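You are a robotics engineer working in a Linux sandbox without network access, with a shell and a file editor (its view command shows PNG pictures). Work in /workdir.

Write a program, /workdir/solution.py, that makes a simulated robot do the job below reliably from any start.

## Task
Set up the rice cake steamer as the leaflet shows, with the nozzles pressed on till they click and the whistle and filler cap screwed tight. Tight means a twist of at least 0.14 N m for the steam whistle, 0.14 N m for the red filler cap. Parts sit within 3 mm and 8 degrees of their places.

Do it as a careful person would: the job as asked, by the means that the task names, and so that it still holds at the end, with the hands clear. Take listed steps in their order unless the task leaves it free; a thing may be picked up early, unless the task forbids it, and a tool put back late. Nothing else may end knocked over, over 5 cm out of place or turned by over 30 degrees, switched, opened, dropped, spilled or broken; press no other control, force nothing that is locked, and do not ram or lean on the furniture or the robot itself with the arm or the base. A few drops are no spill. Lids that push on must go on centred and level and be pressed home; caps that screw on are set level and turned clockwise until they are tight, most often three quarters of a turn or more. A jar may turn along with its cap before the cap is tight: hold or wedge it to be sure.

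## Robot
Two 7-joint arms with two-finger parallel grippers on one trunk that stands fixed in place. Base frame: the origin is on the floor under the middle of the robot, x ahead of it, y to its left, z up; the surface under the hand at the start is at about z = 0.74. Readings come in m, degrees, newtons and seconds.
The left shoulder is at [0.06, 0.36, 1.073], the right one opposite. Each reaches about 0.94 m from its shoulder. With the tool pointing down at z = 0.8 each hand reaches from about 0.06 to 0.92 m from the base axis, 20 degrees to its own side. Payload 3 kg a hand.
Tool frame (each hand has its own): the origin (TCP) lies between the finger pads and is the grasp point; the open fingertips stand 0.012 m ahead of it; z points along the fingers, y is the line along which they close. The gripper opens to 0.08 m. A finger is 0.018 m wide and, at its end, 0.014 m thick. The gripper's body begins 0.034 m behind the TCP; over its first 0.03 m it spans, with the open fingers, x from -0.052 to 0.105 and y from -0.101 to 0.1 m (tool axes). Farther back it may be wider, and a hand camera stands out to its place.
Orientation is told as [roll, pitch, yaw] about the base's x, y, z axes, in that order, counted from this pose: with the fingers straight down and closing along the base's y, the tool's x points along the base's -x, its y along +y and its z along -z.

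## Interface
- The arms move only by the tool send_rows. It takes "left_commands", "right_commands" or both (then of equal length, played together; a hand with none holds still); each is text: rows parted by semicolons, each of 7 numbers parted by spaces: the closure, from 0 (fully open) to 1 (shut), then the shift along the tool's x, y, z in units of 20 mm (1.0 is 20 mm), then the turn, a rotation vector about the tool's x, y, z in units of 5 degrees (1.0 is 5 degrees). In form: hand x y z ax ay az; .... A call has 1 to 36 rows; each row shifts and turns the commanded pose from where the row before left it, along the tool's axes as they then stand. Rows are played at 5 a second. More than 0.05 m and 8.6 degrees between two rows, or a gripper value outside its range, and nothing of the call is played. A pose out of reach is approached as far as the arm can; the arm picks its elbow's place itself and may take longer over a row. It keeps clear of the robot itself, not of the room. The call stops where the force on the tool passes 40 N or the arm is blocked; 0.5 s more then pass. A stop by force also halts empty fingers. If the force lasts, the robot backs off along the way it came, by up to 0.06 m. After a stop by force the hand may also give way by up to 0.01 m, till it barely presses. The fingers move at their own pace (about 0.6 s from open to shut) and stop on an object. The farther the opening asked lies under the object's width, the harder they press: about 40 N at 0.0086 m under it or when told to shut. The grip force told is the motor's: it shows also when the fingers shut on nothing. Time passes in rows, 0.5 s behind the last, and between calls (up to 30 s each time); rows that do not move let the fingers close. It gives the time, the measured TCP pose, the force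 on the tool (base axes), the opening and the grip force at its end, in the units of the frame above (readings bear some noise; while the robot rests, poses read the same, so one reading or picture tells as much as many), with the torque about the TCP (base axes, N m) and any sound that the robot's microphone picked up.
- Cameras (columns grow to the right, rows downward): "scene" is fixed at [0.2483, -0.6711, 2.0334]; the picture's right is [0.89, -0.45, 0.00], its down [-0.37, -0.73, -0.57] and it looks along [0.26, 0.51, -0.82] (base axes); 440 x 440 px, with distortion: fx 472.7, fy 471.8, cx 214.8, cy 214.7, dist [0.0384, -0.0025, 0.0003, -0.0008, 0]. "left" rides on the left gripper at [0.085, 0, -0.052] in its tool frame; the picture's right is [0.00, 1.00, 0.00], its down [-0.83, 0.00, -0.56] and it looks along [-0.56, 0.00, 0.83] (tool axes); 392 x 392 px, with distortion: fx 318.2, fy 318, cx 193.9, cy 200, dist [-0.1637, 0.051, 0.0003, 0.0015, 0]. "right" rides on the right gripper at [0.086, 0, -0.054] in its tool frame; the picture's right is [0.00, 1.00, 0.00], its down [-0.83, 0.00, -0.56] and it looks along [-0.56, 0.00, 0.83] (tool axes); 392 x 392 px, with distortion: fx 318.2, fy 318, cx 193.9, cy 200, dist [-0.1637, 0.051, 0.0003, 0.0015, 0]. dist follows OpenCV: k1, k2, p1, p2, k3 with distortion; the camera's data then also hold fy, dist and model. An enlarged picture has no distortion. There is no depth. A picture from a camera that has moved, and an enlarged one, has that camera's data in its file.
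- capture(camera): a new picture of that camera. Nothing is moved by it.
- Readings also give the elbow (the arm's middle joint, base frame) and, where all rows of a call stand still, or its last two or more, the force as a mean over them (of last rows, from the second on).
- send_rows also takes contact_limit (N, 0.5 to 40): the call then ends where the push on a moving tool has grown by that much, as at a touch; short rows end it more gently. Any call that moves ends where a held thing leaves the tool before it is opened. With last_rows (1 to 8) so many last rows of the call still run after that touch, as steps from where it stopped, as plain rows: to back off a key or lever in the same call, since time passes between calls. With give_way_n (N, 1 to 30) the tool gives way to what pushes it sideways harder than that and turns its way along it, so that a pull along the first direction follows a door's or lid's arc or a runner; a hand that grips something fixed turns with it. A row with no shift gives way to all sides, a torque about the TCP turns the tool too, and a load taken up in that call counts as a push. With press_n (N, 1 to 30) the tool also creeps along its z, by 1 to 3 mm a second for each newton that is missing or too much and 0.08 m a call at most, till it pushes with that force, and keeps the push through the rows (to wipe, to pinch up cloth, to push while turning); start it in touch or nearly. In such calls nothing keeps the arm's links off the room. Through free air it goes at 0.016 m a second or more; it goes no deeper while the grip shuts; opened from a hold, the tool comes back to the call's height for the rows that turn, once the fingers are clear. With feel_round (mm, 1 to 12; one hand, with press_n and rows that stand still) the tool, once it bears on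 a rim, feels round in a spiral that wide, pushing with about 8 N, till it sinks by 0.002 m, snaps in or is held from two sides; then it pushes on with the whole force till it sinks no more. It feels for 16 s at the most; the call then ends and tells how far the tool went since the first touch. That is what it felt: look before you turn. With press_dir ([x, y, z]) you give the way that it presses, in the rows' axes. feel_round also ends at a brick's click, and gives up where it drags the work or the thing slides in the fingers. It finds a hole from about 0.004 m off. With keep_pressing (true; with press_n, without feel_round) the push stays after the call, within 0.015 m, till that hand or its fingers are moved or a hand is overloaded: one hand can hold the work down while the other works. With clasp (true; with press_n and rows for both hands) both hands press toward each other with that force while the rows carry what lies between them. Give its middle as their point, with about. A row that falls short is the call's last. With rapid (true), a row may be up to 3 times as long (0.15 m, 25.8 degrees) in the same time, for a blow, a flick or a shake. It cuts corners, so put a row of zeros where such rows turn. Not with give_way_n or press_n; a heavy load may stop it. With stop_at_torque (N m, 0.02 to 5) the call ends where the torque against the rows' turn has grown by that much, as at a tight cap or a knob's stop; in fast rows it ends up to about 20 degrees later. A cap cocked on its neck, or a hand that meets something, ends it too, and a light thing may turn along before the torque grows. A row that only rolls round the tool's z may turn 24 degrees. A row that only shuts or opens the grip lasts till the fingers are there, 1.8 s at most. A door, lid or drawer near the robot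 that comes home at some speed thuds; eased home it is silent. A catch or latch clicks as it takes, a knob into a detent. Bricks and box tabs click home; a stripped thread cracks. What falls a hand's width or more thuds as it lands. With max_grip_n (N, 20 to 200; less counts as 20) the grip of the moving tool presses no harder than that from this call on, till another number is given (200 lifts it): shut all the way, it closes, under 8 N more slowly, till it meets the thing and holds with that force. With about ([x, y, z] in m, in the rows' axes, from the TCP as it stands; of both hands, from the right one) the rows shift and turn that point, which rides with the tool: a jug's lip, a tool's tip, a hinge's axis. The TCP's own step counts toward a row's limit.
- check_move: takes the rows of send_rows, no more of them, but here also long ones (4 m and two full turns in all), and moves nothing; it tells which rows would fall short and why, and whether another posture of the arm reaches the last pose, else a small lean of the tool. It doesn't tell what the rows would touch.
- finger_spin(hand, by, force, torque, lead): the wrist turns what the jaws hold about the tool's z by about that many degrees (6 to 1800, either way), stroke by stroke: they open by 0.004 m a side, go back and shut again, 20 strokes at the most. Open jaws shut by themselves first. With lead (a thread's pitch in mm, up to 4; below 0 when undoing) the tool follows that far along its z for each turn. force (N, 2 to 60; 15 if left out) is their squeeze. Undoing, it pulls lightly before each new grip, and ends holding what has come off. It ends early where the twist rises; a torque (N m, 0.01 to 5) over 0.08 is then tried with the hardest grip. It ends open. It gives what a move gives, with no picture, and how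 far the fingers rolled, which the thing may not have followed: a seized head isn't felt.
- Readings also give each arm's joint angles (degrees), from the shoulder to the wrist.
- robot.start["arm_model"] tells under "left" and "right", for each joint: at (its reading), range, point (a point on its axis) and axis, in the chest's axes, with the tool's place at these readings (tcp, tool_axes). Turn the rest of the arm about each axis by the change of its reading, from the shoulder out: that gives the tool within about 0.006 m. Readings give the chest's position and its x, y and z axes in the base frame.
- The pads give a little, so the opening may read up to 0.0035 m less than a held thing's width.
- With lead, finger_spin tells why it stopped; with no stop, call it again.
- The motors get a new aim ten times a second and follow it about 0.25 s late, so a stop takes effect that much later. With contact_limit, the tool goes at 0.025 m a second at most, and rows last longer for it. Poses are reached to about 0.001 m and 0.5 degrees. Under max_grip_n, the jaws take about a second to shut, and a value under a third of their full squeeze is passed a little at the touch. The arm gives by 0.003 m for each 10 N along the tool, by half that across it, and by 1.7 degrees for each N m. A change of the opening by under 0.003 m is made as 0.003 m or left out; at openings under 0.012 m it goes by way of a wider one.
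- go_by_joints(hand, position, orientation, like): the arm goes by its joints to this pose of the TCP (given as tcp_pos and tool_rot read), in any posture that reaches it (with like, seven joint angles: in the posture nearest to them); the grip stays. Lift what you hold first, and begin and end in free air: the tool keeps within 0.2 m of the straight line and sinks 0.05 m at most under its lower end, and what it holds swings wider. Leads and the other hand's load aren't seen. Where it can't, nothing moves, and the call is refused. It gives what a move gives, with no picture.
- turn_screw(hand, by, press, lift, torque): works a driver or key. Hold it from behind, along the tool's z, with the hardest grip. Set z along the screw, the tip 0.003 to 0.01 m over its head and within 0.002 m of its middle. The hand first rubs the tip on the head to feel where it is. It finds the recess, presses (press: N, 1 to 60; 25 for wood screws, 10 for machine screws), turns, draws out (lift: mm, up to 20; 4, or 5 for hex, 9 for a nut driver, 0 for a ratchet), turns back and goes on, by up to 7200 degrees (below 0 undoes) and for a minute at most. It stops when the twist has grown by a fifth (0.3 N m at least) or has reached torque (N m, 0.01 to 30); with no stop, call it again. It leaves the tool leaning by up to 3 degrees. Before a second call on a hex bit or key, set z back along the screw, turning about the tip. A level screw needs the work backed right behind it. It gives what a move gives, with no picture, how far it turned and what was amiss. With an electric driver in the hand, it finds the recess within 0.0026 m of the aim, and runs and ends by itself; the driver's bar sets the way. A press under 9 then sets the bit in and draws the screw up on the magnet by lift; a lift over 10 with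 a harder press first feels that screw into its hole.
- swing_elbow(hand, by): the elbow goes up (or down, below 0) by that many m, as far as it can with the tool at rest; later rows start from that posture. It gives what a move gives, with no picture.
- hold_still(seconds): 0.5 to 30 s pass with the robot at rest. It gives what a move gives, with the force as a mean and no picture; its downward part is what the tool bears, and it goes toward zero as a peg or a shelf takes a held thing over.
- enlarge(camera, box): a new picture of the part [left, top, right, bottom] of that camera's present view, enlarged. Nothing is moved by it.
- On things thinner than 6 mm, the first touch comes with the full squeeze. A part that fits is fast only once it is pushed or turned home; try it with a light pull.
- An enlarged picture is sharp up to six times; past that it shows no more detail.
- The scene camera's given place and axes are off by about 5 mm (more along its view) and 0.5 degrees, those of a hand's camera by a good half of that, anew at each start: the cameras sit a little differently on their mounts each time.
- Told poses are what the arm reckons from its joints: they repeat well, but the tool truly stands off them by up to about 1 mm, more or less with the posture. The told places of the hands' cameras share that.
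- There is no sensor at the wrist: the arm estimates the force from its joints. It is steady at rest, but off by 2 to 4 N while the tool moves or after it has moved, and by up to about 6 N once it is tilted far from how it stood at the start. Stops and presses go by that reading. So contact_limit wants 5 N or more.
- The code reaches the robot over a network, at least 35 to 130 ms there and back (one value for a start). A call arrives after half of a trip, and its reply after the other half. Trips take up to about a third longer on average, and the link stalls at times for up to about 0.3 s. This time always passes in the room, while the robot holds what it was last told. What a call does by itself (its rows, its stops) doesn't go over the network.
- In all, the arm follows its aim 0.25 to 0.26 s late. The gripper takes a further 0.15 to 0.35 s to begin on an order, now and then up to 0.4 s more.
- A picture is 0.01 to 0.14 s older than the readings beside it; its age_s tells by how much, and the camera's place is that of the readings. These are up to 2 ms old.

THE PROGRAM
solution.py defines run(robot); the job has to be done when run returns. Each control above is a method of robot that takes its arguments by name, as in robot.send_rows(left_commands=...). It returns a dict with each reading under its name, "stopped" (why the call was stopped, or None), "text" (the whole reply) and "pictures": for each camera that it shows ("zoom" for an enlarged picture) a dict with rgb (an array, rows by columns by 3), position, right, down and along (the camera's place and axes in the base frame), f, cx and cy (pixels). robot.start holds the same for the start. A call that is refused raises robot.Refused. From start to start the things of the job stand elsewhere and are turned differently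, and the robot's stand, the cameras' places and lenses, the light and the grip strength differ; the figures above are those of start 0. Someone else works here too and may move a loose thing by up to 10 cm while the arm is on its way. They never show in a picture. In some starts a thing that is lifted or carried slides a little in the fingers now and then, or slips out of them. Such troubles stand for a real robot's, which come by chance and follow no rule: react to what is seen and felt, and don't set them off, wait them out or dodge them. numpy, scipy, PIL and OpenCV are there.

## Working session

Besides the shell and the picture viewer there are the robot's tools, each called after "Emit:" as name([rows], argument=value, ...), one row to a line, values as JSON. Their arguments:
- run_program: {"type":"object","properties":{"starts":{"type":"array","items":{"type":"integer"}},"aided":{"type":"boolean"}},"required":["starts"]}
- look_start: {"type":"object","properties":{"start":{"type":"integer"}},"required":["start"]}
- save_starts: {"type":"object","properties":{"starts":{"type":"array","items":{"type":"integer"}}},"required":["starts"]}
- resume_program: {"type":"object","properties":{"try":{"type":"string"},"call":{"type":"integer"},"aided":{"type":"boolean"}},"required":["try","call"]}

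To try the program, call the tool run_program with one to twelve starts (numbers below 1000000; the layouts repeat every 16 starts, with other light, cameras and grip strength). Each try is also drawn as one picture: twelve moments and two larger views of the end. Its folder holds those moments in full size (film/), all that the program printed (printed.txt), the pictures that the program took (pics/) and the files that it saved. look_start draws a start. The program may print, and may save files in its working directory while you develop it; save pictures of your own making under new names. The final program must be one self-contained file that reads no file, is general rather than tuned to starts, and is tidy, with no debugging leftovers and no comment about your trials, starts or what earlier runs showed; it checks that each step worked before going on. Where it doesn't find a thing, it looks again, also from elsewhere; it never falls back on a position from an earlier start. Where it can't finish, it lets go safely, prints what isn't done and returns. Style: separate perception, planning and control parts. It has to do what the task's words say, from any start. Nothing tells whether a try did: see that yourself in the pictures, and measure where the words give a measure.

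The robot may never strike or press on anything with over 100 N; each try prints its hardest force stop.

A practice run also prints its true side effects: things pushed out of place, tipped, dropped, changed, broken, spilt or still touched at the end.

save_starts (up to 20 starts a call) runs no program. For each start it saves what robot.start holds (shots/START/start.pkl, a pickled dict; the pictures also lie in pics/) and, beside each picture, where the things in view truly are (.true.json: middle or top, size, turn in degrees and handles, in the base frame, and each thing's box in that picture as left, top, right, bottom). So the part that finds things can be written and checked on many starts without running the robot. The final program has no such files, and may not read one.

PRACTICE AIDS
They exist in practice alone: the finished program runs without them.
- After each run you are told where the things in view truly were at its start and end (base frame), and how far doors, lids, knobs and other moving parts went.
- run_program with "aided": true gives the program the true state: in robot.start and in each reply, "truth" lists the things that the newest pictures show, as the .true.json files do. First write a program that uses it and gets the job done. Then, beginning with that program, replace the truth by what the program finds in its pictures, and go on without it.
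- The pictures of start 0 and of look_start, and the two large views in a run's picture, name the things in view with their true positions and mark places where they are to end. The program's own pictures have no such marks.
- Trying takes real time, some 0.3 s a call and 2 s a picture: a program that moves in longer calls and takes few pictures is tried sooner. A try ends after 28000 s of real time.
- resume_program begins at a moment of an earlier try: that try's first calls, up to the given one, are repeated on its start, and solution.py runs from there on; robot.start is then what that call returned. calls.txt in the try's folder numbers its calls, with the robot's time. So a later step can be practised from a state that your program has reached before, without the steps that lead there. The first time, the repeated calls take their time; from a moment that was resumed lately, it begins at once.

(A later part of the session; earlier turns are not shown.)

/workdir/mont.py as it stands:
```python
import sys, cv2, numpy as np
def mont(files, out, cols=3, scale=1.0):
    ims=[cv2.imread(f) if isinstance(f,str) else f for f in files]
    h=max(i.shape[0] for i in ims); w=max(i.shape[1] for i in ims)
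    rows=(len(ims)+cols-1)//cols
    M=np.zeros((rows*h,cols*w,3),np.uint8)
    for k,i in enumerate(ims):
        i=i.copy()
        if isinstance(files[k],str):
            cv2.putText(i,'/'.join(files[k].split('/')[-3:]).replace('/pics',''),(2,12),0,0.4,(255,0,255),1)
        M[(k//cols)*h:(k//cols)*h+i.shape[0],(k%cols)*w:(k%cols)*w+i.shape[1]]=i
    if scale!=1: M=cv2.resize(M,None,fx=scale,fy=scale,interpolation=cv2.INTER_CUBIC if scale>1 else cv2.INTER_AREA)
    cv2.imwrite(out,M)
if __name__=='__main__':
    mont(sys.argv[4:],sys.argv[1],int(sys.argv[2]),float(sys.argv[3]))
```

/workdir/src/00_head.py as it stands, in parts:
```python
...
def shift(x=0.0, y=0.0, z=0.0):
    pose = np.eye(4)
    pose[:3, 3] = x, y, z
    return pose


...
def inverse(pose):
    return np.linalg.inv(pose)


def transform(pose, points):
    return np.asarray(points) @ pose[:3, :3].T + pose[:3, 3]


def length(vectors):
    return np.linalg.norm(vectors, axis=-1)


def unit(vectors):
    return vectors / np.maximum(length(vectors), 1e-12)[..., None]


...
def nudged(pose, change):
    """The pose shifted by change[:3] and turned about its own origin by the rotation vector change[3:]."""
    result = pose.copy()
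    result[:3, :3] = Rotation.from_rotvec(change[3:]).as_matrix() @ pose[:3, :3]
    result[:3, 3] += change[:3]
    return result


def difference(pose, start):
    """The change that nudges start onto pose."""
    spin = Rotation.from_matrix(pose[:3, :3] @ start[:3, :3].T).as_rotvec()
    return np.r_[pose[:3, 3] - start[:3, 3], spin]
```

View /workdir/tmp/a.png

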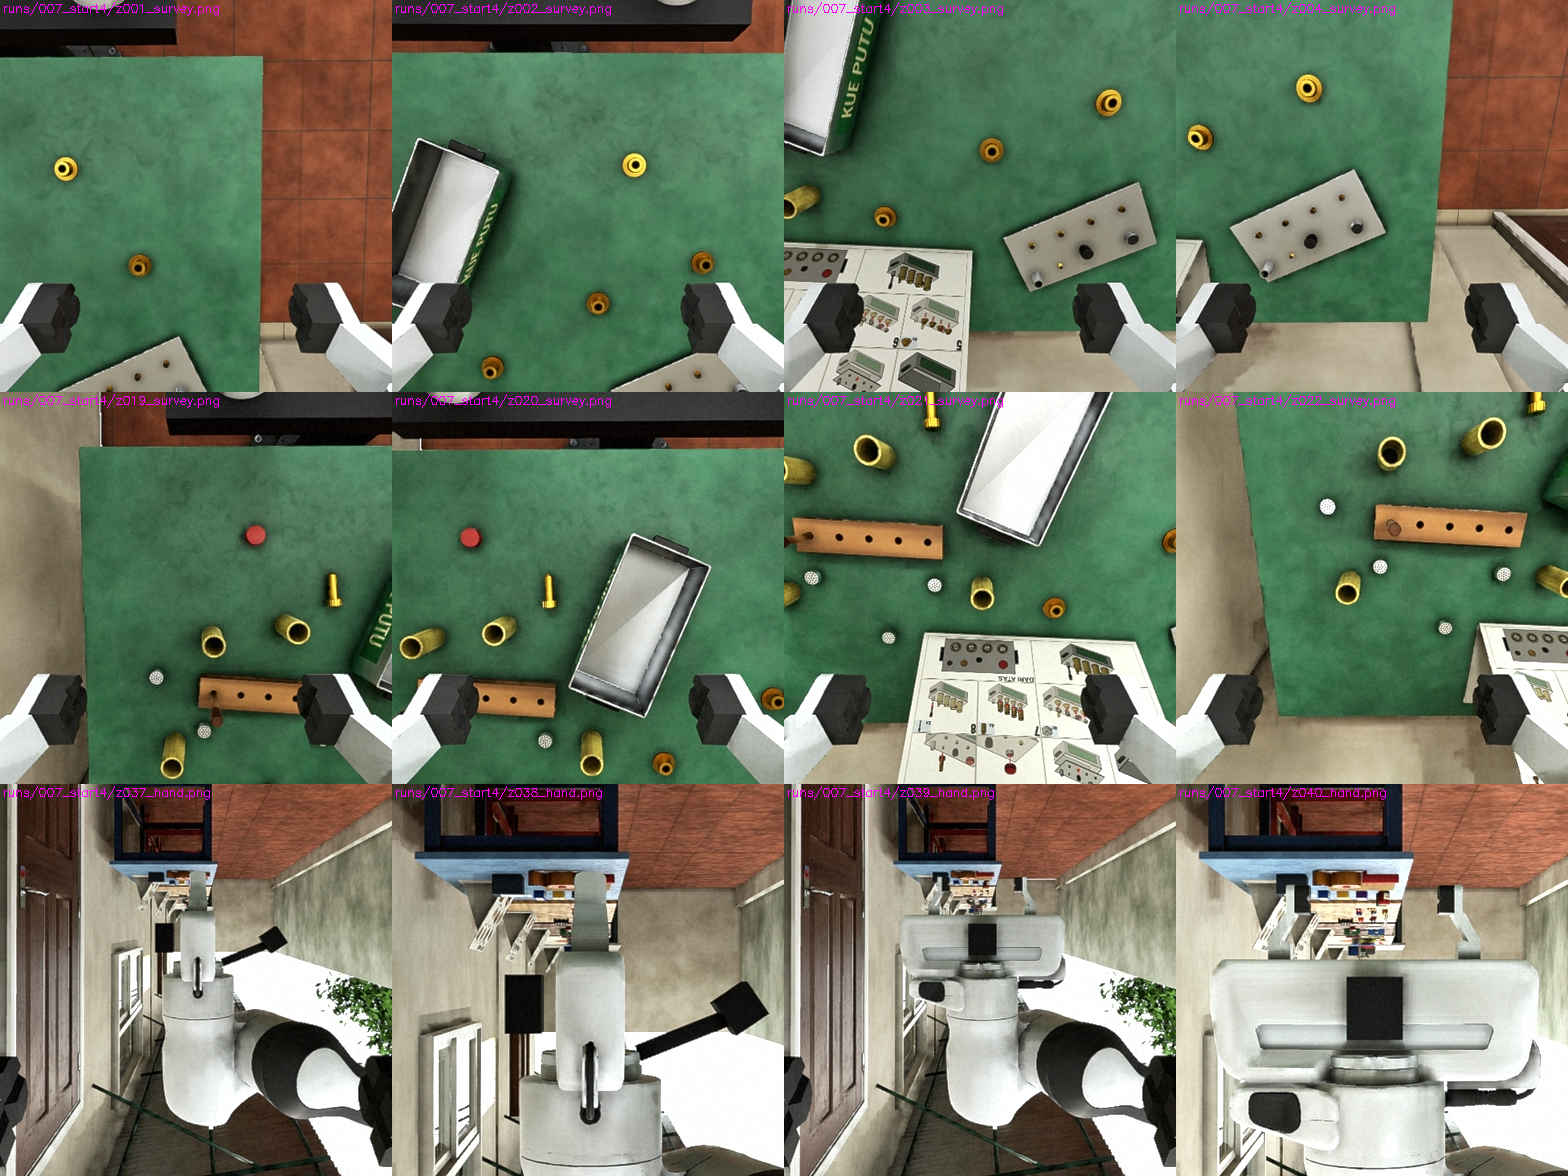

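```bash
cd /workdir; cat > src/10_shape.py <<'EOF'
# ======================================================================================================
# Models
# ======================================================================================================

class Shape:
    """A rigid body made of upright cones and boxes, with the edges that show on it. Given in mm.

    cones: (x, y, z0, z1, r0, r1); boxes: (x0, x1, y0, y1, z0, z1); rings: (x, y, z, r);
    lines: (x0, y0, z0, x1, y1, z1). The outlines of the taller cones count as edges, too.
    """

    def __init__(self, cones=(), boxes=(), rings=(), lines=()):
        self.cones = np.reshape(cones, (-1, 6)) * MM
        self.boxes = np.reshape(boxes, (-1, 3, 2)) * MM
        self.rings = np.reshape(rings, (-1, 4)) * MM
        self.lines = np.reshape(lines, (-1, 2, 3)) * MM
        self.hulls = [np.vstack([circle(x, y, z0, r0, 24), circle(x, y, z1, r1, 24)])
                      for x, y, z0, z1, r0, r1 in self.cones]
        self.hulls += [np.array(list(itertools.product(*box))) for box in self.boxes]
        self.corners = np.vstack(self.hulls)
        self.middle = (self.corners.min(0) + self.corners.max(0)) / 2
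        self.radius = length(self.corners - self.middle).max()

    def distance(self, points):
        """A lower bound of the distance to the body; below zero inside it."""
        nearest = np.full(len(points), np.inf)
        if len(self.cones):
            x, y, z0, z1, r0, r1 = self.cones.T
            z = points[:, 2:]
            slope = (r1 - r0) / (z1 - z0)
            out = np.hypot(points[:, :1] - x, points[:, 1:2] - y) - r0 - slope * (np.clip(z, z0, z1) - z0)
            nearest = np.maximum(out / np.hypot(1, slope), np.maximum(z0 - z, z - z1)).min(1)
        if len(self.boxes):
            out = np.maximum(self.boxes[:, :, 0] - points[:, None], points[:, None] - self.boxes[:, :, 1])
            nearest = np.minimum(nearest, out.max(2).min(1))
        return nearest

    def hides(self, points, eye, margin):
        """Which of the points the body, grown by the margin, hides from the eye."""
        rays = unit(eye - points)
        along = np.einsum('ij,ij->i', self.middle - points, rays)
        reach = self.radius + abs(margin)
        hidden = np.zeros(len(points), bool)
        live = np.flatnonzero(length(points + along[:, None] * rays - self.middle) < reach)
        gone, end = np.maximum(along - reach, MM), np.minimum(along + reach, length(eye - points))
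        while len(live):
            gap = self.distance(points[live] + gone[live, None] * rays[live]) - margin
            hidden[live[gap < 0]] = True
            gone[live] += np.maximum(gap, MM + 0.02 * gone[live])
            live = live[(gap >= 0) & (gone[live] < end[live])]
        return hidden

    def edges(self, eye, spacing):
        """Points on the edges that the eye can see, and the edges' directions there."""
        points, directions = [], []
        for x, y, z, r in self.rings:
            ring = circle(x, y, z, r, max(10, int(2 * np.pi * r / spacing)))
            points.append(ring)
            directions.append(np.cross(Z, ring - (x, y, z)) / r)
        lines = list(self.lines)
        for x, y, z0, z1, r0, r1 in self.cones[self.cones[:, 3] - self.cones[:, 2] > 5 * MM]:
            aside = eye[:2] - (x, y)
            cosine = (r0 + (r1 - r0) * (eye[2] - z0) / (z1 - z0)) / max(length(aside), 1e-9)
            for side in (-1, 1) if abs(cosine) < 0.7 else ():
                angle = np.arctan2(aside[1], aside[0]) + side * np.arccos(cosine)
                out = np.array([np.cos(angle), np.sin(angle), 0])
                lines.append((out * r0 + (x, y, z0), out * r1 + (x, y, z1)))
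        for start, end in lines:
            seen = length(np.cross(end - start, unit(eye - start)))
            count = int(np.clip(seen / spacing, 1, 60))
            points.append(start + (np.arange(count)[:, None] + 0.5) / count * (end - start))
            directions.append(np.tile(unit(end - start), (count, 1)))
        points, directions = np.vstack(points), np.vstack(directions)
        seen = ~self.hides(points, eye, -0.15 * MM)
        return points[seen], directions[seen]


def circle(x, y, z, radius, count):
    angles = np.arange(count) * 2 * np.pi / count
    return np.c_[x + radius * np.cos(angles), y + radius * np.sin(angles), np.full(count, z)]


def lathe(profile, x=0.0, y=0.0):
    """The cones of a turned profile of (radius, height) pairs."""
    return [(x, y, z0, z1, r0, r1) for (r0, z0), (r1, z1) in zip(profile, profile[1:]) if z1 > z0]


def rectangle(half_x, half_y, z, corner=0.0):
    """The four sides of a level rectangle, leaving out its corners."""
    x, y = half_x - corner, half_y - corner
    return [line for s in (-1, 1) for line in ((-x, s * half_y, z, x, s * half_y, z),
                                               (s * half_x, -y, z, s * half_x, y, z))]
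EOF
cat > src/20_view.py <<'EOF'
# ======================================================================================================
# Perception
# ======================================================================================================

class View:
    """An undistorted picture, the pose of its camera, and the bodies that ride in front of that camera."""

    def __init__(self, picture, camera, blockers=()):
        self.rgb = np.ascontiguousarray(picture['rgb'], np.uint8)
        self.focal = picture['f']
        self.centre = np.array([picture['cx'], picture['cy']]) - 0.5
        self.size = np.array(self.rgb.shape[1::-1])
        self.camera = camera
        self.eye = camera[:3, 3]
        self.blockers = list(blockers)
        smooth = cv2.GaussianBlur(self.rgb.astype(np.float32) / 255, (0, 0), 0.8)
        self.lab = cv2.cvtColor(smooth, cv2.COLOR_RGB2Lab)

    def project(self, points):
        local = (points - self.eye) @ self.camera[:3, :3]
        return self.centre + self.focal * local[..., :2] / np.maximum(local[..., 2:], 0.005)

    def ray(self, pixels):
        pixels = np.asarray(pixels, float)
        local = np.concatenate([(pixels - self.centre) / self.focal, np.ones_like(pixels[..., :1])], -1)
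        return unit(local @ self.camera[:3, :3].T)

    def at_height(self, pixels, z):
        rays = self.ray(pixels)
        return self.eye + rays * (z - self.eye[2]) / np.minimum(rays[..., 2:], -1e-3)

    def inside(self, pixels, border=0):
        return np.all((pixels >= border) & (pixels <= self.size - 1 - border), -1)

    def pixel_size(self, points):
        return np.maximum((points - self.eye) @ self.camera[:3, 2], 0.02) / self.focal

    def shows(self, points, others=(), border=4):
        """Which of the points lie in the picture with none of the (shape, pose) bodies before them."""
        shown = self.inside(self.project(points), border)
        for shape, pose in [*self.blockers, *others]:
            back = inverse(pose)
            shown[shown] = ~shape.hides(transform(back, points[shown]), transform(back, self.eye), 0.8 * MM)
        return shown

    def outline(self, shape, pose):
        mask = np.zeros(self.rgb.shape[:2], np.uint8)
        for hull in shape.hulls:
            pixels = np.clip(self.project(transform(pose, hull)), -3000, 3000)
            cv2.fillConvexPoly(mask, cv2.convexHull(np.int32(pixels * 8)), 1, shift=3)
        return mask > 0


def sample(image, pixels):
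    """The image's values at an array (rows, columns, 2) of pixel places."""
    return cv2.remap(image, pixels.astype(np.float32), None, cv2.INTER_LINEAR, borderMode=cv2.BORDER_REPLICATE)


class Trace:
    """The edges of a body that one view should show, and the search for them in that view."""
    LEAST_CONTRAST = 1.2

    def __init__(self, shape, pose, view, others):
        self.view = view
        self.pixel = float(view.pixel_size(transform(pose, shape.middle)))
        spacing = max(3 * self.pixel, MM, shape.radius / 70)
        points, directions = shape.edges(transform(inverse(pose), view.eye), spacing)
        shown = view.shows(transform(pose, points), others)
        self.points, self.directions = points[shown], directions[shown]

    def pixels(self, pose):
        return self.view.project(transform(pose, self.points))

    def normals(self, pose):
        ahead = self.view.project(transform(pose, self.points + 0.1 * MM * self.directions))
        return unit(ahead - self.pixels(pose))[:, ::-1] * (-1, 1)

    def contrast(self, pose, width):
        """The colour's rate of change across each edge point, at offsets of up to width pixels."""
        normals = self.normals(pose)
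        offsets = np.arange(-np.ceil(width) - 1, np.ceil(width) + 1.1, 0.5)
        places = self.pixels(pose)[:, None] + offsets[:, None] * normals[:, None]
        along = (normals[:, ::-1] * (-1, 1))[:, None]
        colours = sum(sample(self.view.lab, places + k * along) for k in (-1.2, 0, 1.2)) / 3
        return offsets[1:-1], length(colours[:, 2:] - colours[:, :-2])

    def shift_scores(self, pose, shifts, blur):
        """How well the edges match the picture after each of the shifts."""
        normals, pixels = self.normals(pose), self.pixels(pose)
        moved = self.view.project(transform(pose, self.points) + shifts[:, None])
        across = np.einsum('sij,ij->si', moved - pixels, normals)
        offsets, contrast = self.contrast(pose, np.abs(across).max() + 1)
        spread = max(2 * blur / self.pixel, 1.0)
        peaks = np.where(local_peaks(contrast), np.tanh((contrast / 4) ** 2), 0).astype(np.float32)
        score = cv2.dilate(peaks, np.ones((1, 2 * int(spread / 2) + 1), np.uint8))
        score = cv2.GaussianBlur(score, (2 * int(2 * spread) + 1, 1), spread / 2)
        index = np.clip(np.rint((across - offsets[0]) * 2).astype(int), 0, len(offsets) - 1)
        return score[np.arange(len(pixels)), index].sum(1)

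    def matches(self, pose, slack):
        """For each edge point the offset (pixels) of the likeliest edge near it, and that edge's contrast."""
        width = max(slack / self.pixel, 1.5)
        offsets, contrast = self.contrast(pose, width + 0.5)
        liking = np.where(local_peaks(contrast) & (contrast > self.LEAST_CONTRAST), contrast, 0)
        best = (liking * np.exp(-(offsets / width) ** 2)).argmax(1).clip(1, len(offsets) - 2)
        rows = np.arange(len(best))
        before, peak, after = (contrast[rows, best + k] for k in (-1, 0, 1))
        fine = np.clip(0.25 * (after - before) / np.maximum(2 * peak - before - after, 1e-6), -0.25, 0.25)
        return offsets[best] + fine, liking[rows, best]


def local_peaks(values):
    peaks = np.zeros(values.shape, bool)
    peaks[:, 1:-1] = (values[:, 1:-1] >= values[:, :-2]) & (values[:, 1:-1] > values[:, 2:])
    return peaks


@dataclass
class Fit:
    pose: np.ndarray
    support: float = 0.0    # the share of the expected edge points that the pictures show
    count: int = 0          # the number of expected edge points


def freedom(shifts=(0, 0, 0), turns=(0, 0, 0), axes=np.eye(3)):
    """How far a pose may be off along (mm) and about (degrees) the axes: one column for each way."""
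    both = np.kron(np.eye(2), axes) * np.r_[np.multiply(shifts, MM), np.radians(turns)]
    return both[:, length(both.T) > 0]


def fit_edges(shape, guess, views, ways, search=0.0, others=(), slack=1.5 * MM):
    """Moves the body from the guess, within the ways that it is free in, until its edges lie on the pictures'.

    With search, it first tries all shifts up to that size along the first two ways.
    """
    def traced(pose):
        return [t for t in (Trace(shape, pose, view, others) for view in views) if len(t.points) > 3]

    def posed(amounts):
        return nudged(guess @ shift(*shape.middle), ways @ amounts) @ shift(*-shape.middle)

    amounts = np.zeros(ways.shape[1])
    traces = traced(guess)
    if search and traces:
        steps = np.linspace(-search, search, 2 * int(np.clip(search / (0.5 * MM), 3, 15)) + 1)
        grid = np.array(list(itertools.product(steps, steps))) / length(ways.T[:2])
        scores = sum(t.shift_scores(guess, grid @ ways[:3, :2].T, steps[1] - steps[0]) for t in traces)
        amounts[:2] = grid[scores.argmax()]
        traces = traced(posed(amounts))
    if not traces:
        return Fit(guess)
    for width in slack * np.array([1, 1, 0.7, 0.5, 0.35, 0.3]):
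        pose = posed(amounts)
        tried = [posed(amounts + 1e-3 * step) for step in np.eye(len(amounts))]
        normal, pull = np.eye(len(amounts)), -amounts
        for trace in traces:
            offsets, contrast = trace.matches(pose, width)
            pixels, normals = trace.pixels(pose), trace.normals(pose)
            slopes = np.array([np.einsum('ij,ij->i', trace.pixels(p) - pixels, normals) for p in tried]).T * 1e3
            tolerance = max(0.5 * width / trace.pixel, 0.7)
            noise = max(0.3 * MM / trace.pixel, 1.0)
            weights = np.tanh((contrast / 4) ** 2) / (1 + (offsets / tolerance) ** 2) / noise ** 2
            normal = normal + slopes.T @ (weights[:, None] * slopes)
            pull = pull + slopes.T @ (weights * offsets)
        amounts = amounts + np.linalg.solve(normal, pull)
    pose, hits = posed(amounts), []
    for trace in traces:
        offsets, contrast = trace.matches(pose, 0.5 * MM)
        hits.extend((contrast > 0) & (np.abs(offsets) < max(0.45 * MM / trace.pixel, 1.0)))
    return Fit(pose, float(np.mean(hits)), len(hits))
EOF
cat > dev/off.py <<'EOF'
"""Offline helpers: load the sources into one namespace, load recorded pictures, draw fits."""
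import glob, pickle, sys, time, json
sys.path.insert(0,'/workdir')
from mont import mont
import types
_m=types.ModuleType('sol'); sys.modules['sol']=_m
for _f in sorted(glob.glob('/workdir/src/*.py')): exec(compile(open(_f).read(),_f,'exec'),_m.__dict__)
globals().update({k:v for k,v in _m.__dict__.items() if not k.startswith('__')}); sol=_m
np.set_printoptions(precision=3,suppress=True,linewidth=170)
NOM=np.eye(4); NOM[:3,3]=[.0862,0,-.0543]; _a=np.radians(34.23); NOM[:3,:3]=np.array([[0,1,0],[-np.cos(_a),0,-np.sin(_a)],[-np.sin(_a),0,np.cos(_a)]]).T
def load(pattern):
    out=[]
    for f in sorted(glob.glob(pattern)):
        z=pickle.load(open(f,'rb')); z['file']=f
        if 'tcp' in z and 'tool' not in z:
            T=np.eye(4); T[:3,3],T[:3,:3]=z['tcp']; z['tool']=T
        out.append(z)
    return out
def draw(view,items,scale=2,others=(),gamma=1,text=''):
    im=cv2.resize(np.uint8(255*(view.rgb[:,:,::-1]/255.)**gamma),None,fx=scale,fy=scale,interpolation=cv2.INTER_CUBIC)
    for shape,pose in items:
        t=Trace(shape,pose,view,others)
        if len(t.points)<4: continue
        o,c=t.matches(pose,.0005)
        for p,ok in zip(t.pixels(pose),(c>0)&(abs(o)<max(.00045/t.pixel,1))):
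            cv2.circle(im,tuple(int(v) for v in np.rint(((p+.5)*scale-.5)*8)),8,(255,255,0) if ok else (255,0,255),-1,cv2.LINE_AA,3)
    if text: cv2.putText(im,text,(3,14),0,.45,(255,255,255),1,cv2.LINE_AA)
    return im
EOF
cat > t3.py <<'EOF'
import sys; sys.path.insert(0,'dev')
from off import *
from scipy.optimize import least_squares
ims=[]; mounts={}
for s in (0,4,6,9):
  for h,name in(('left','nozzle'),('right','strainer')):
    Zs=load(f'runs/007_start{s}/z*_cal_{name}.pkl')
    v=View(Zs[1],Zs[1]['tool']@NOM); c=v.at_height([196,196],.758)
    P=min((np.array(t['centre']) for t in Zs[1]['truth'] if name in t['name']),key=lambda p:length(p-c)); P[2]=.759 if name=='nozzle' else .757
    sh=Shape(cones=[(0,0,-1,0,11,11)],rings=[(0,0,0,11.5)] if name=='strainer' else [(0,0,0,11.7),(0,0,0,7.2)])
    obs=[]
    for z in Zs:
        v=View(z,z['tool']@NOM)
        ax=v.camera[:3,:3]
        f=fit_edges(sh,shift(*P),[v],freedom((20,20,10),axes=ax),search=.012); f=fit_edges(sh,f.pose,[v],freedom((20,20,10),axes=ax))
        obs.append(v.project(f.pose[:3,3])); 
        if s==0: ims.append(draw(v,[(sh,f.pose)],1,text='%.2f'%f.support))
    obs=np.array(obs)
    def res(x,full=False):
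        M=nudged(NOM,np.r_[x[:3]*MM,np.radians(x[3:6])]); Q=P+x[6:9]*MM; r=[]
        for z,o in zip(Zs,obs):
            q=transform(inverse(z['tool']@M),Q); r.append((np.array([z['cx'],z['cy']])-.5+z['f']*q[:2]/q[2]-o)*q[2]/z['f']/MM)
        if full: return np.array(r)
        return np.r_[np.ravel(r)/.25,x[:3]/4,x[3:6]/.4,x[8]/.7]
    o=least_squares(res,np.zeros(9)); sd=np.sqrt(np.diag(np.linalg.inv(o.jac.T@o.jac)))
    print(s,h,'t',o.x[:3],'r',o.x[3:6],'P',o.x[6:],'rms %.2f'%res(o.x,True).std())
    mounts[s,h]=nudged(NOM,np.r_[o.x[:3]*MM,np.radians(o.x[3:6])])
print(sd)
pickle.dump(mounts,open('tmp/mounts.pkl','wb'))
mont(ims[::2],'tmp/a.png',4,1)
EOF
python3 t3.py
```

```text
0 left t [ 1.329 -6.288  0.94 ] r [-0.451 -0.088 -0.31 ] P [-1.587 -0.481 -0.594] rms 0.19
0 right t [-3.011 -1.197 -2.535] r [-0.18  -0.085 -0.131] P [-0.3    0.059 -0.187] rms 0.18
4 left t [1.457 3.413 1.435] r [-0.058 -0.362 -0.046] P [-0.359  0.444  0.064] rms 0.10
4 right t [-0.388  1.433  1.214] r [0.177 0.127 0.155] P [-0.786  0.94  -0.211] rms 0.10
6 left t [ 1.143  4.24  -0.859] r [-0.159  0.159 -0.087] P [-0.447  0.213 -0.114] rms 0.21
6 right t [ 1.521 -0.391  0.676] r [-0.079  0.437 -0.059] P [ 0.055 -0.176  0.265] rms 0.12
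9 left t [ 5.228 -1.462  3.077] r [ 0.022 -0.764 -0.099] P [0.76  0.134 0.574] rms 0.27
9 right t [-0.414 -2.956 -1.011] r [ 0.06  -0.118  0.023] P [ 0.162 -0.496  0.058] rms 0.12
[2.227 0.382 3.281 0.234 0.078 0.332 0.123 0.129 0.461]
```

View /workdir/tmp/a.png

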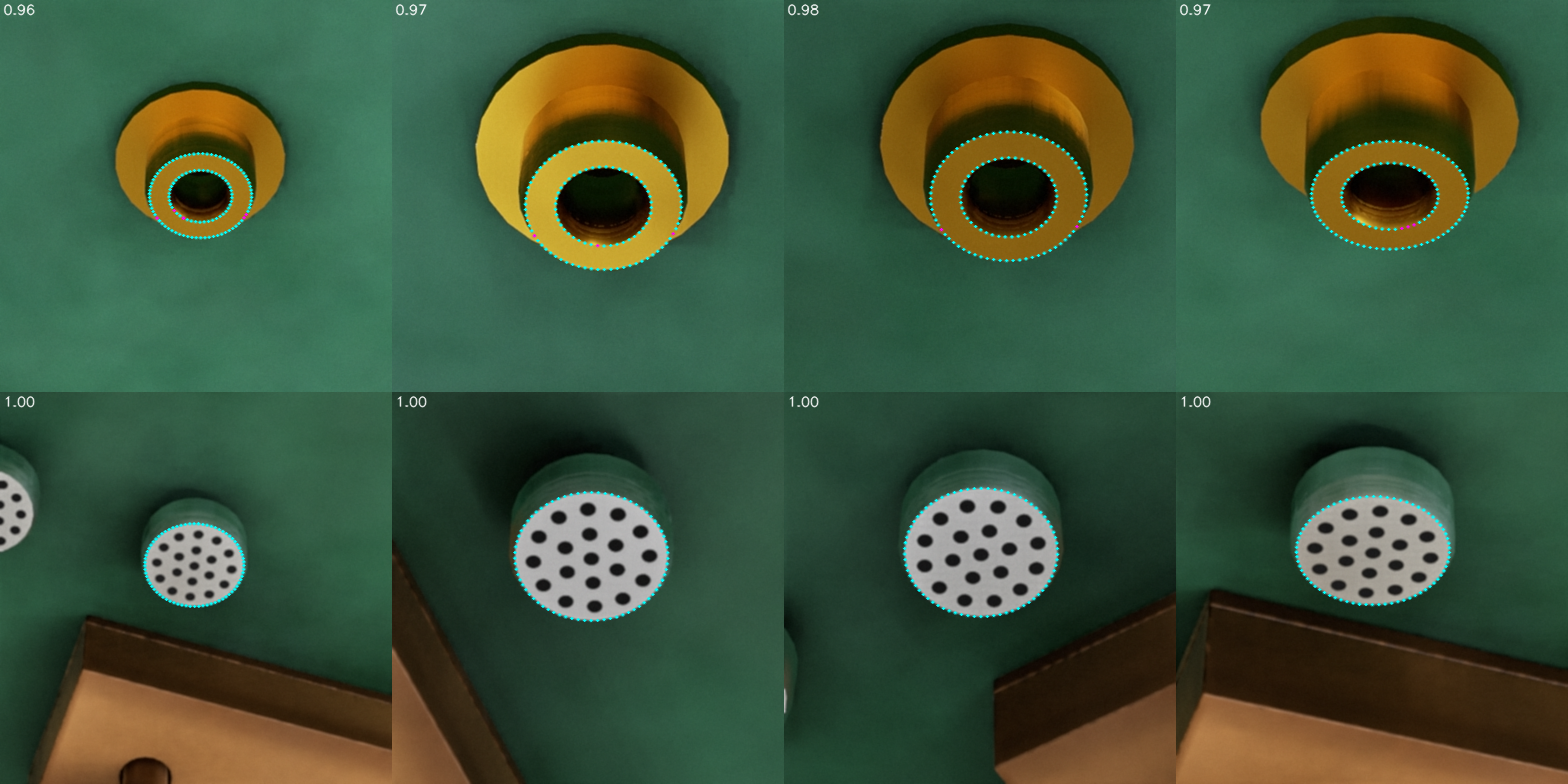

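```bash
cd /workdir; cat > t4.py <<'EOF'
exec(open('t3.py').read().split('ims=[]')[0])
def pads(w,g):
    y1,z2,z3,z4,y5,y1b=g; L=[]
    for s in(-1,1):
        o=w*500
        L+=[(8.75,s*(o+y1),-5,8.75,s*(o+y1b),9),(-8.75,s*(o+1),z3,-8.75,s*(o+6.5),z3),(8.75,s*(o+1),z4,8.75,s*(o+7.5),z4),(8,s*(o+y5),-5.6,-8,s*(o+y5),-5.6),(8.75,s*(o+1),z2,8.75,s*(o+6.5),z2)]
    return Shape(boxes=[(-.1,.1,-.1,.1,-.1,.1)],lines=L)
mounts=pickle.load(open('tmp/mounts.pkl','rb')); g=np.array([8.4,-5.6,-5.6,10.,7.3,8.4])
keys=list(mounts); ims=[]; data={}
for k in keys:
    s,h=k; name='nozzle' if h=='left' else 'strainer'
    F=[z for z in load(f'runs/007_start{s}/z*_fing.pkl') if z['hand']==h]
    f=fit_edges(pads(F[0]['state'][h+'_gripper_width'],g),np.eye(4),[View(z,NOM) for z in F[:2]],freedom((4,4,4),(.3,.3,.3),NOM[:3,:3]),search=.009,slack=.003)
    M=inverse(f.pose)@NOM; print(k,'%.2f'%f.support,difference(M,NOM)*[1e3,1e3,1e3,57,57,57]); mounts[k]=M
    Zs=load(f'runs/007_start{s}/z*_cal_{name}.pkl')
    v=View(Zs[1],Zs[1]['tool']@NOM); c=v.at_height([196,196],.758)
    P=min((np.array(t['centre']) for t in Zs[1]['truth'] if name in t['name']),key=lambda p:length(p-c)); P[2]=.759 if name=='nozzle' else .757
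    sh=Shape(cones=[(0,0,-1,0,11,11)],rings=[(0,0,0,11.5)] if name=='strainer' else [(0,0,0,11.7),(0,0,0,7.2)]); obs=[]
    for z in Zs:
        v=View(z,z['tool']@NOM); ax=v.camera[:3,:3]
        f=fit_edges(sh,shift(*P),[v],freedom((20,20,10),axes=ax),search=.012); f=fit_edges(sh,f.pose,[v],freedom((20,20,10),axes=ax)); obs.append(v.project(f.pose[:3,3]))
    data[k]=(F,Zs,obs,P)
x=np.r_[g,np.concatenate([np.r_[difference(mounts[k],NOM)*[1e3,1e3,1e3,57.3,57.3,57.3],0,0,0] for k in keys])]
def mnt(x,i): a=x[6+9*i:]; return nudged(NOM,np.r_[a[:3]*MM,np.radians(a[3:6])])
def proj(z,M,Q): q=transform(inverse(M),Q); return np.array([z['cx'],z['cy']])-.5+z['f']*q[...,:2]/q[...,2:], q[...,2]/z['f']/MM
for it in range(3):
    E=[]
    for i,k in enumerate(keys):
        for z in data[k][0]:
            w=z['state'][k[1]+'_gripper_width']; sh=pads(w,x[:6]); v=View(z,mnt(x,i))
            for j,l in enumerate(sh.lines):
                t=Trace(Shape(boxes=[(-.1,.1,-.1,.1,-.1,.1)],lines=l/MM),np.eye(4),v,())
                if len(t.points)<3: continue
                o,c=t.matches(np.eye(4),.001 if it==0 else .0005); px=(t.pixels(np.eye(4))+o[:,None]*t.normals(np.eye(4)))[c>0]
                if len(px)>2: E.append((i,z,w,j,px))
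            if it==2 and z in(data[k][0][0],) if False else it==2 and z['file']==data[k][0][0]['file']: ims.append(draw(v,[(sh,np.eye(4))],1,gamma=.7))
    def res(x,full=False):
        r=[];r2=[];Ms=[mnt(x,i) for i in range(len(keys))]; cache={}
        for i,z,w,j,px in E:
            if w not in cache: cache[w]=pads(w,x[:6]).lines
            (a,b),sc=proj(z,Ms[i],cache[w][j]); n=unit(b-a)[::-1]*(-1,1); r.append((px-a)@n*sc[0])
        pri=[]
        for i,k in enumerate(keys):
            F,Zs,obs,P=data[k]; a=x[6+9*i:]
            for z,o in zip(Zs,obs):
                p,sc=proj(z,z['tool']@Ms[i],P+a[6:9]*MM); r2.append((p-o)*sc)
            pri+=[*(a[:3]/4),*(a[3:6]/.4),a[8]/.7]
        if full: return np.concatenate(r),np.array(r2)
        return np.r_[np.concatenate(r)/.2,np.ravel(r2)/.25,pri]
    x=least_squares(res,x,loss='soft_l1',max_nfev=12).x; a,b=res(x,True); print(x[:6],np.median(abs(a)),b.std())
for i,k in enumerate(keys):
    F=data[k][0]; M=NOM; 
    f=fit_edges(pads(F[0]['state'][k[1]+'_gripper_width'],x[:6]),np.eye(4),[View(z,NOM) for z in F[:2]],freedom((4,4,4),(2,2,2),NOM[:3,:3]),search=.009,slack=.003)
    M=inverse(f.pose)@NOM; mounts[k]=mnt(x,i)
    print(k,x[6+9*i:15+9*i],'rms %.2f'%b[8*i:8*i+8].std(),'fingers only err at tcp',difference(M@inverse(mounts[k]),np.eye(4))*[1e3,1e3,1e3,57,57,57],[z['state'][k[1]+'_gripper_width'] for z in F[::2]])
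pickle.dump(mounts,open('tmp/mounts2.pkl','wb'))
mont(ims,'tmp/a.png',4,1)
EOF
time python3 t4.py
```

```text
(0, 'left') 0.64 [ 0.342 -1.19  -1.234 -0.511 -0.159  0.389]
(0, 'right') 0.78 [-4.016 -0.581 -1.458 -0.006 -0.182 -0.037]
(4, 'left') 0.88 [ 0.088  3.814 -0.135 -0.044 -0.055 -0.037]
(4, 'right') 0.88 [-0.318  0.929  0.155 -0.023 -0.122 -0.043]
(6, 'left') 0.82 [ 0.474  4.154 -1.287 -0.3   -0.057  0.086]
(6, 'right') 0.84 [ 0.415  0.555  2.816  0.063 -0.022  0.285]
(9, 'left') 0.89 [-0.655 -0.426  2.604  0.234 -0.004 -0.03 ]
(9, 'right') 0.85 [-3.003 -2.391  1.346  0.217 -0.127  0.159]
[ 9.462 -5.038 -5.205  9.978  8.001  9.422] 0.035177624365995364 0.5587518621016015
[ 9.433 -5.048 -5.186  9.913  8.003  9.43 ] 0.03245270362397176 0.6238056248797892
[ 9.425 -5.054 -5.195  9.887  8.     9.425] 0.03280711862391496 0.6072644095171252
(0, 'left') [ 1.416  1.184 -2.923  0.717  0.424  0.898 -1.73  -0.427 -0.89 ] rms 1.42 fingers only err at tcp [-2.233 -1.263  2.008 -4.961 -0.45  -5.695] [0.0799, 0.05, 0.02]
(0, 'right') [-2.422 -0.907 -2.2   -0.095 -0.202 -0.16  -0.303  0.063 -0.391] rms 0.21 fingers only err at tcp [-0.057 -0.007  0.044  0.01  -0.277  0.012] [0.0799, 0.05, 0.02]
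(4, 'left') [ 1.914  4.163 -0.457  0.058 -0.28   0.041 -0.33   0.437  0.538] rms 0.18 fingers only err at tcp [-0.028 -0.157 -0.008 -0.196  0.179 -0.302] [0.08, 0.05, 0.02]
(4, 'right') [ 0.94   1.787 -0.957  0.137  0.141  0.321 -0.795  0.966 -0.138] rms 0.12 fingers only err at tcp [-0.001 -0.022 -0.    -0.028  0.051 -0.051] [0.08, 0.05, 0.02]
(6, 'left') [ 1.881  4.32  -2.305 -0.292  0.153  0.129 -0.406  0.265  0.225] rms 0.21 fingers only err at tcp [-3.564  1.555  2.153 -0.821 -0.86  -1.446] [0.0801, 0.0501, 0.0199]
(6, 'right') [ 1.676 -0.174  1.591  0.005  0.364 -0.099  0.046 -0.203 -0.177] rms 0.16 fingers only err at tcp [ 0.024 -0.001  0.001  0.023 -0.014  0.012] [0.0801, 0.0501, 0.0199]
(9, 'left') [ 0.842 -0.568  1.795  0.27   0.092 -0.144  0.696  0.114  1.391] rms 0.80 fingers only err at tcp [-0.027 -0.011  0.013  0.012  0.169  0.017] [0.0799, 0.05, 0.02]
(9, 'right') [-1.381 -3.098  0.703  0.2   -0.139 -0.221  0.139 -0.544 -0.024] rms 0.13 fingers only err at tcp [-0.04  -0.031  0.018 -0.039 -0.192 -0.039] [0.0799, 0.05, 0.02]
real	0m12.805s
user	0m14.971s
sys	0m0.280s
```

View /workdir/tmp/a.png

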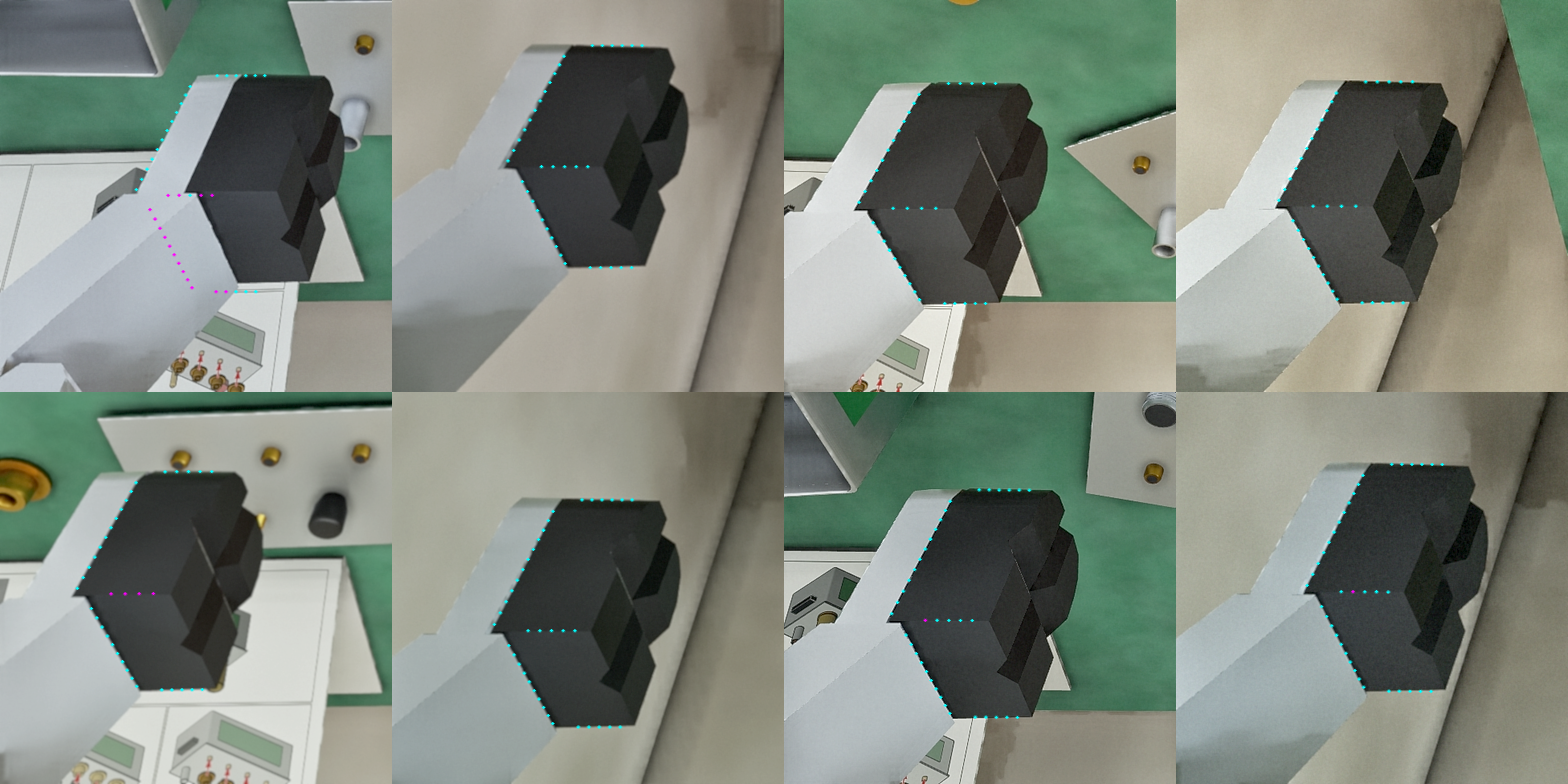

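```bash
cd /workdir; python3 - <<'EOF'
s=open('t4.py').read()
s=s.replace("g=np.array([8.4,-5.6,-5.6,10.,7.3,8.4])","g=np.array([9.42,-5.05,-5.2,9.9,8.,9.42])")
s=s.replace("""    f=fit_edges(pads(F[0]['state'][h+'_gripper_width'],g),np.eye(4),[View(z,NOM) for z in F[:2]],freedom((4,4,4),(.3,.3,.3),NOM[:3,:3]),search=.009,slack=.003)""",
"""    f=fcal(F,h,g)""")
s=s.replace("""    f=fit_edges(pads(F[0]['state'][k[1]+'_gripper_width'],x[:6]),np.eye(4),[View(z,NOM) for z in F[:2]],freedom((4,4,4),(2,2,2),NOM[:3,:3]),search=.009,slack=.003)""","    f=fcal(F,k[1],x[:6])")
s=s.replace("mounts=pickle.load","""def fcal(F,h,g):
    sh=pads(F[0]['state'][h+'_gripper_width'],g); V=[View(z,NOM) for z in F[:2]]; d=unit(-NOM[:3,3]); ax=np.array([Y,np.cross(d,Y),d]).T
    f=max((fit_edges(sh,shift(*(d*k*MM)),V,freedom((4,4,2),(.3,.3,.3),ax),search=.011) for k in range(-9,10,2)),key=lambda f:f.support*f.count)
    return fit_edges(sh,f.pose,V,freedom((4,4,4),(1,1,1),ax),slack=.0007)
mounts=pickle.load""")
s=s.replace("pickle.dump(mounts","print(np.round(b[48:56].T,2)); pickle.dump(mounts")
open('t4.py','w').write(s)
EOF
python3 t4.py
```

```text
(0, 'left') 1.00 [ 6.08  -4.133 -4.821  0.055 -0.334 -0.135]
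(0, 'right') 0.93 [-2.373 -1.029 -1.975 -0.12  -0.322 -0.204]
(4, 'left') 1.00 [ 1.827  4.093 -0.687  0.051 -0.146 -0.005]
(4, 'right') 0.95 [ 0.949  1.47  -0.954  0.059  0.139  0.197]
(6, 'left') 0.95 [ 2.028  4.495 -2.044 -0.254 -0.014  0.202]
(6, 'right') 0.93 [ 1.802 -0.214  1.756  0.01   0.258 -0.118]
(9, 'left') 0.99 [ 0.696 -0.521  1.611  0.287  0.223 -0.12 ]
(9, 'right') 0.92 [-1.327 -3.296  0.895  0.139 -0.248 -0.284]
[ 9.412 -5.105 -5.183  9.896  7.987  9.403] 0.02778616179403956 0.38468402266155344
[ 9.405 -5.103 -5.177  9.895  7.986  9.403] 0.027387634087603707 0.3865241186014644
[ 9.405 -5.106 -5.18   9.892  7.988  9.403] 0.02779792761202597 0.3865341292496981
(0, 'left') [ 5.872 -4.258 -5.149  0.027 -0.132 -0.186 -1.642 -0.527 -0.673] rms 0.44 fingers only err at tcp [-0.036  0.022  0.016  0.034 -0.067  0.06 ] [0.0799, 0.05, 0.02]
(0, 'right') [-2.466 -0.912 -2.194 -0.092 -0.19  -0.167 -0.306  0.06  -0.428] rms 0.21 fingers only err at tcp [-0.061 -0.034  0.037 -0.03  -0.093 -0.046] [0.0799, 0.05, 0.02]
(4, 'left') [ 1.822  4.161 -0.527  0.057 -0.224  0.041 -0.35   0.443  0.326] rms 0.20 fingers only err at tcp [ 0.045  0.006 -0.027 -0.009  0.197 -0.043] [0.08, 0.05, 0.02]
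(4, 'right') [ 0.893  1.775 -0.953  0.142  0.154  0.31  -0.801  0.962 -0.177] rms 0.12 fingers only err at tcp [ 0.015 -0.054 -0.006 -0.082  0.057 -0.116] [0.08, 0.05, 0.02]
(6, 'left') [ 1.819  4.321 -2.32  -0.295  0.175  0.133 -0.417  0.269  0.149] rms 0.21 fingers only err at tcp [-0.001  0.026 -0.001  0.038 -0.095  0.074] [0.0801, 0.0501, 0.0199]
(6, 'right') [ 1.633 -0.183  1.596  0.008  0.377 -0.107  0.042 -0.204 -0.216] rms 0.16 fingers only err at tcp [ 0.035 -0.02  -0.003 -0.005 -0.054 -0.026] [0.0801, 0.0501, 0.0199]
(9, 'left') [ 0.692 -0.563  1.629  0.269  0.213 -0.142  0.691  0.114  0.87 ] rms 0.89 fingers only err at tcp [-0.018 -0.004  0.01   0.021  0.134  0.032] [0.0799, 0.05, 0.02]
(9, 'right') [-1.425 -3.094  0.711  0.201 -0.131 -0.22   0.135 -0.546 -0.037] rms 0.13 fingers only err at tcp [-0.033 -0.046  0.019 -0.059 -0.078 -0.067] [0.0799, 0.05, 0.02]
[[ 0.43  0.01 -0.35  0.04 -0.08 -0.15  0.22 -0.5 ]
 [ 3.45  0.19 -0.01 -0.07 -0.09 -0.01 -0.41 -0.5 ]]
```

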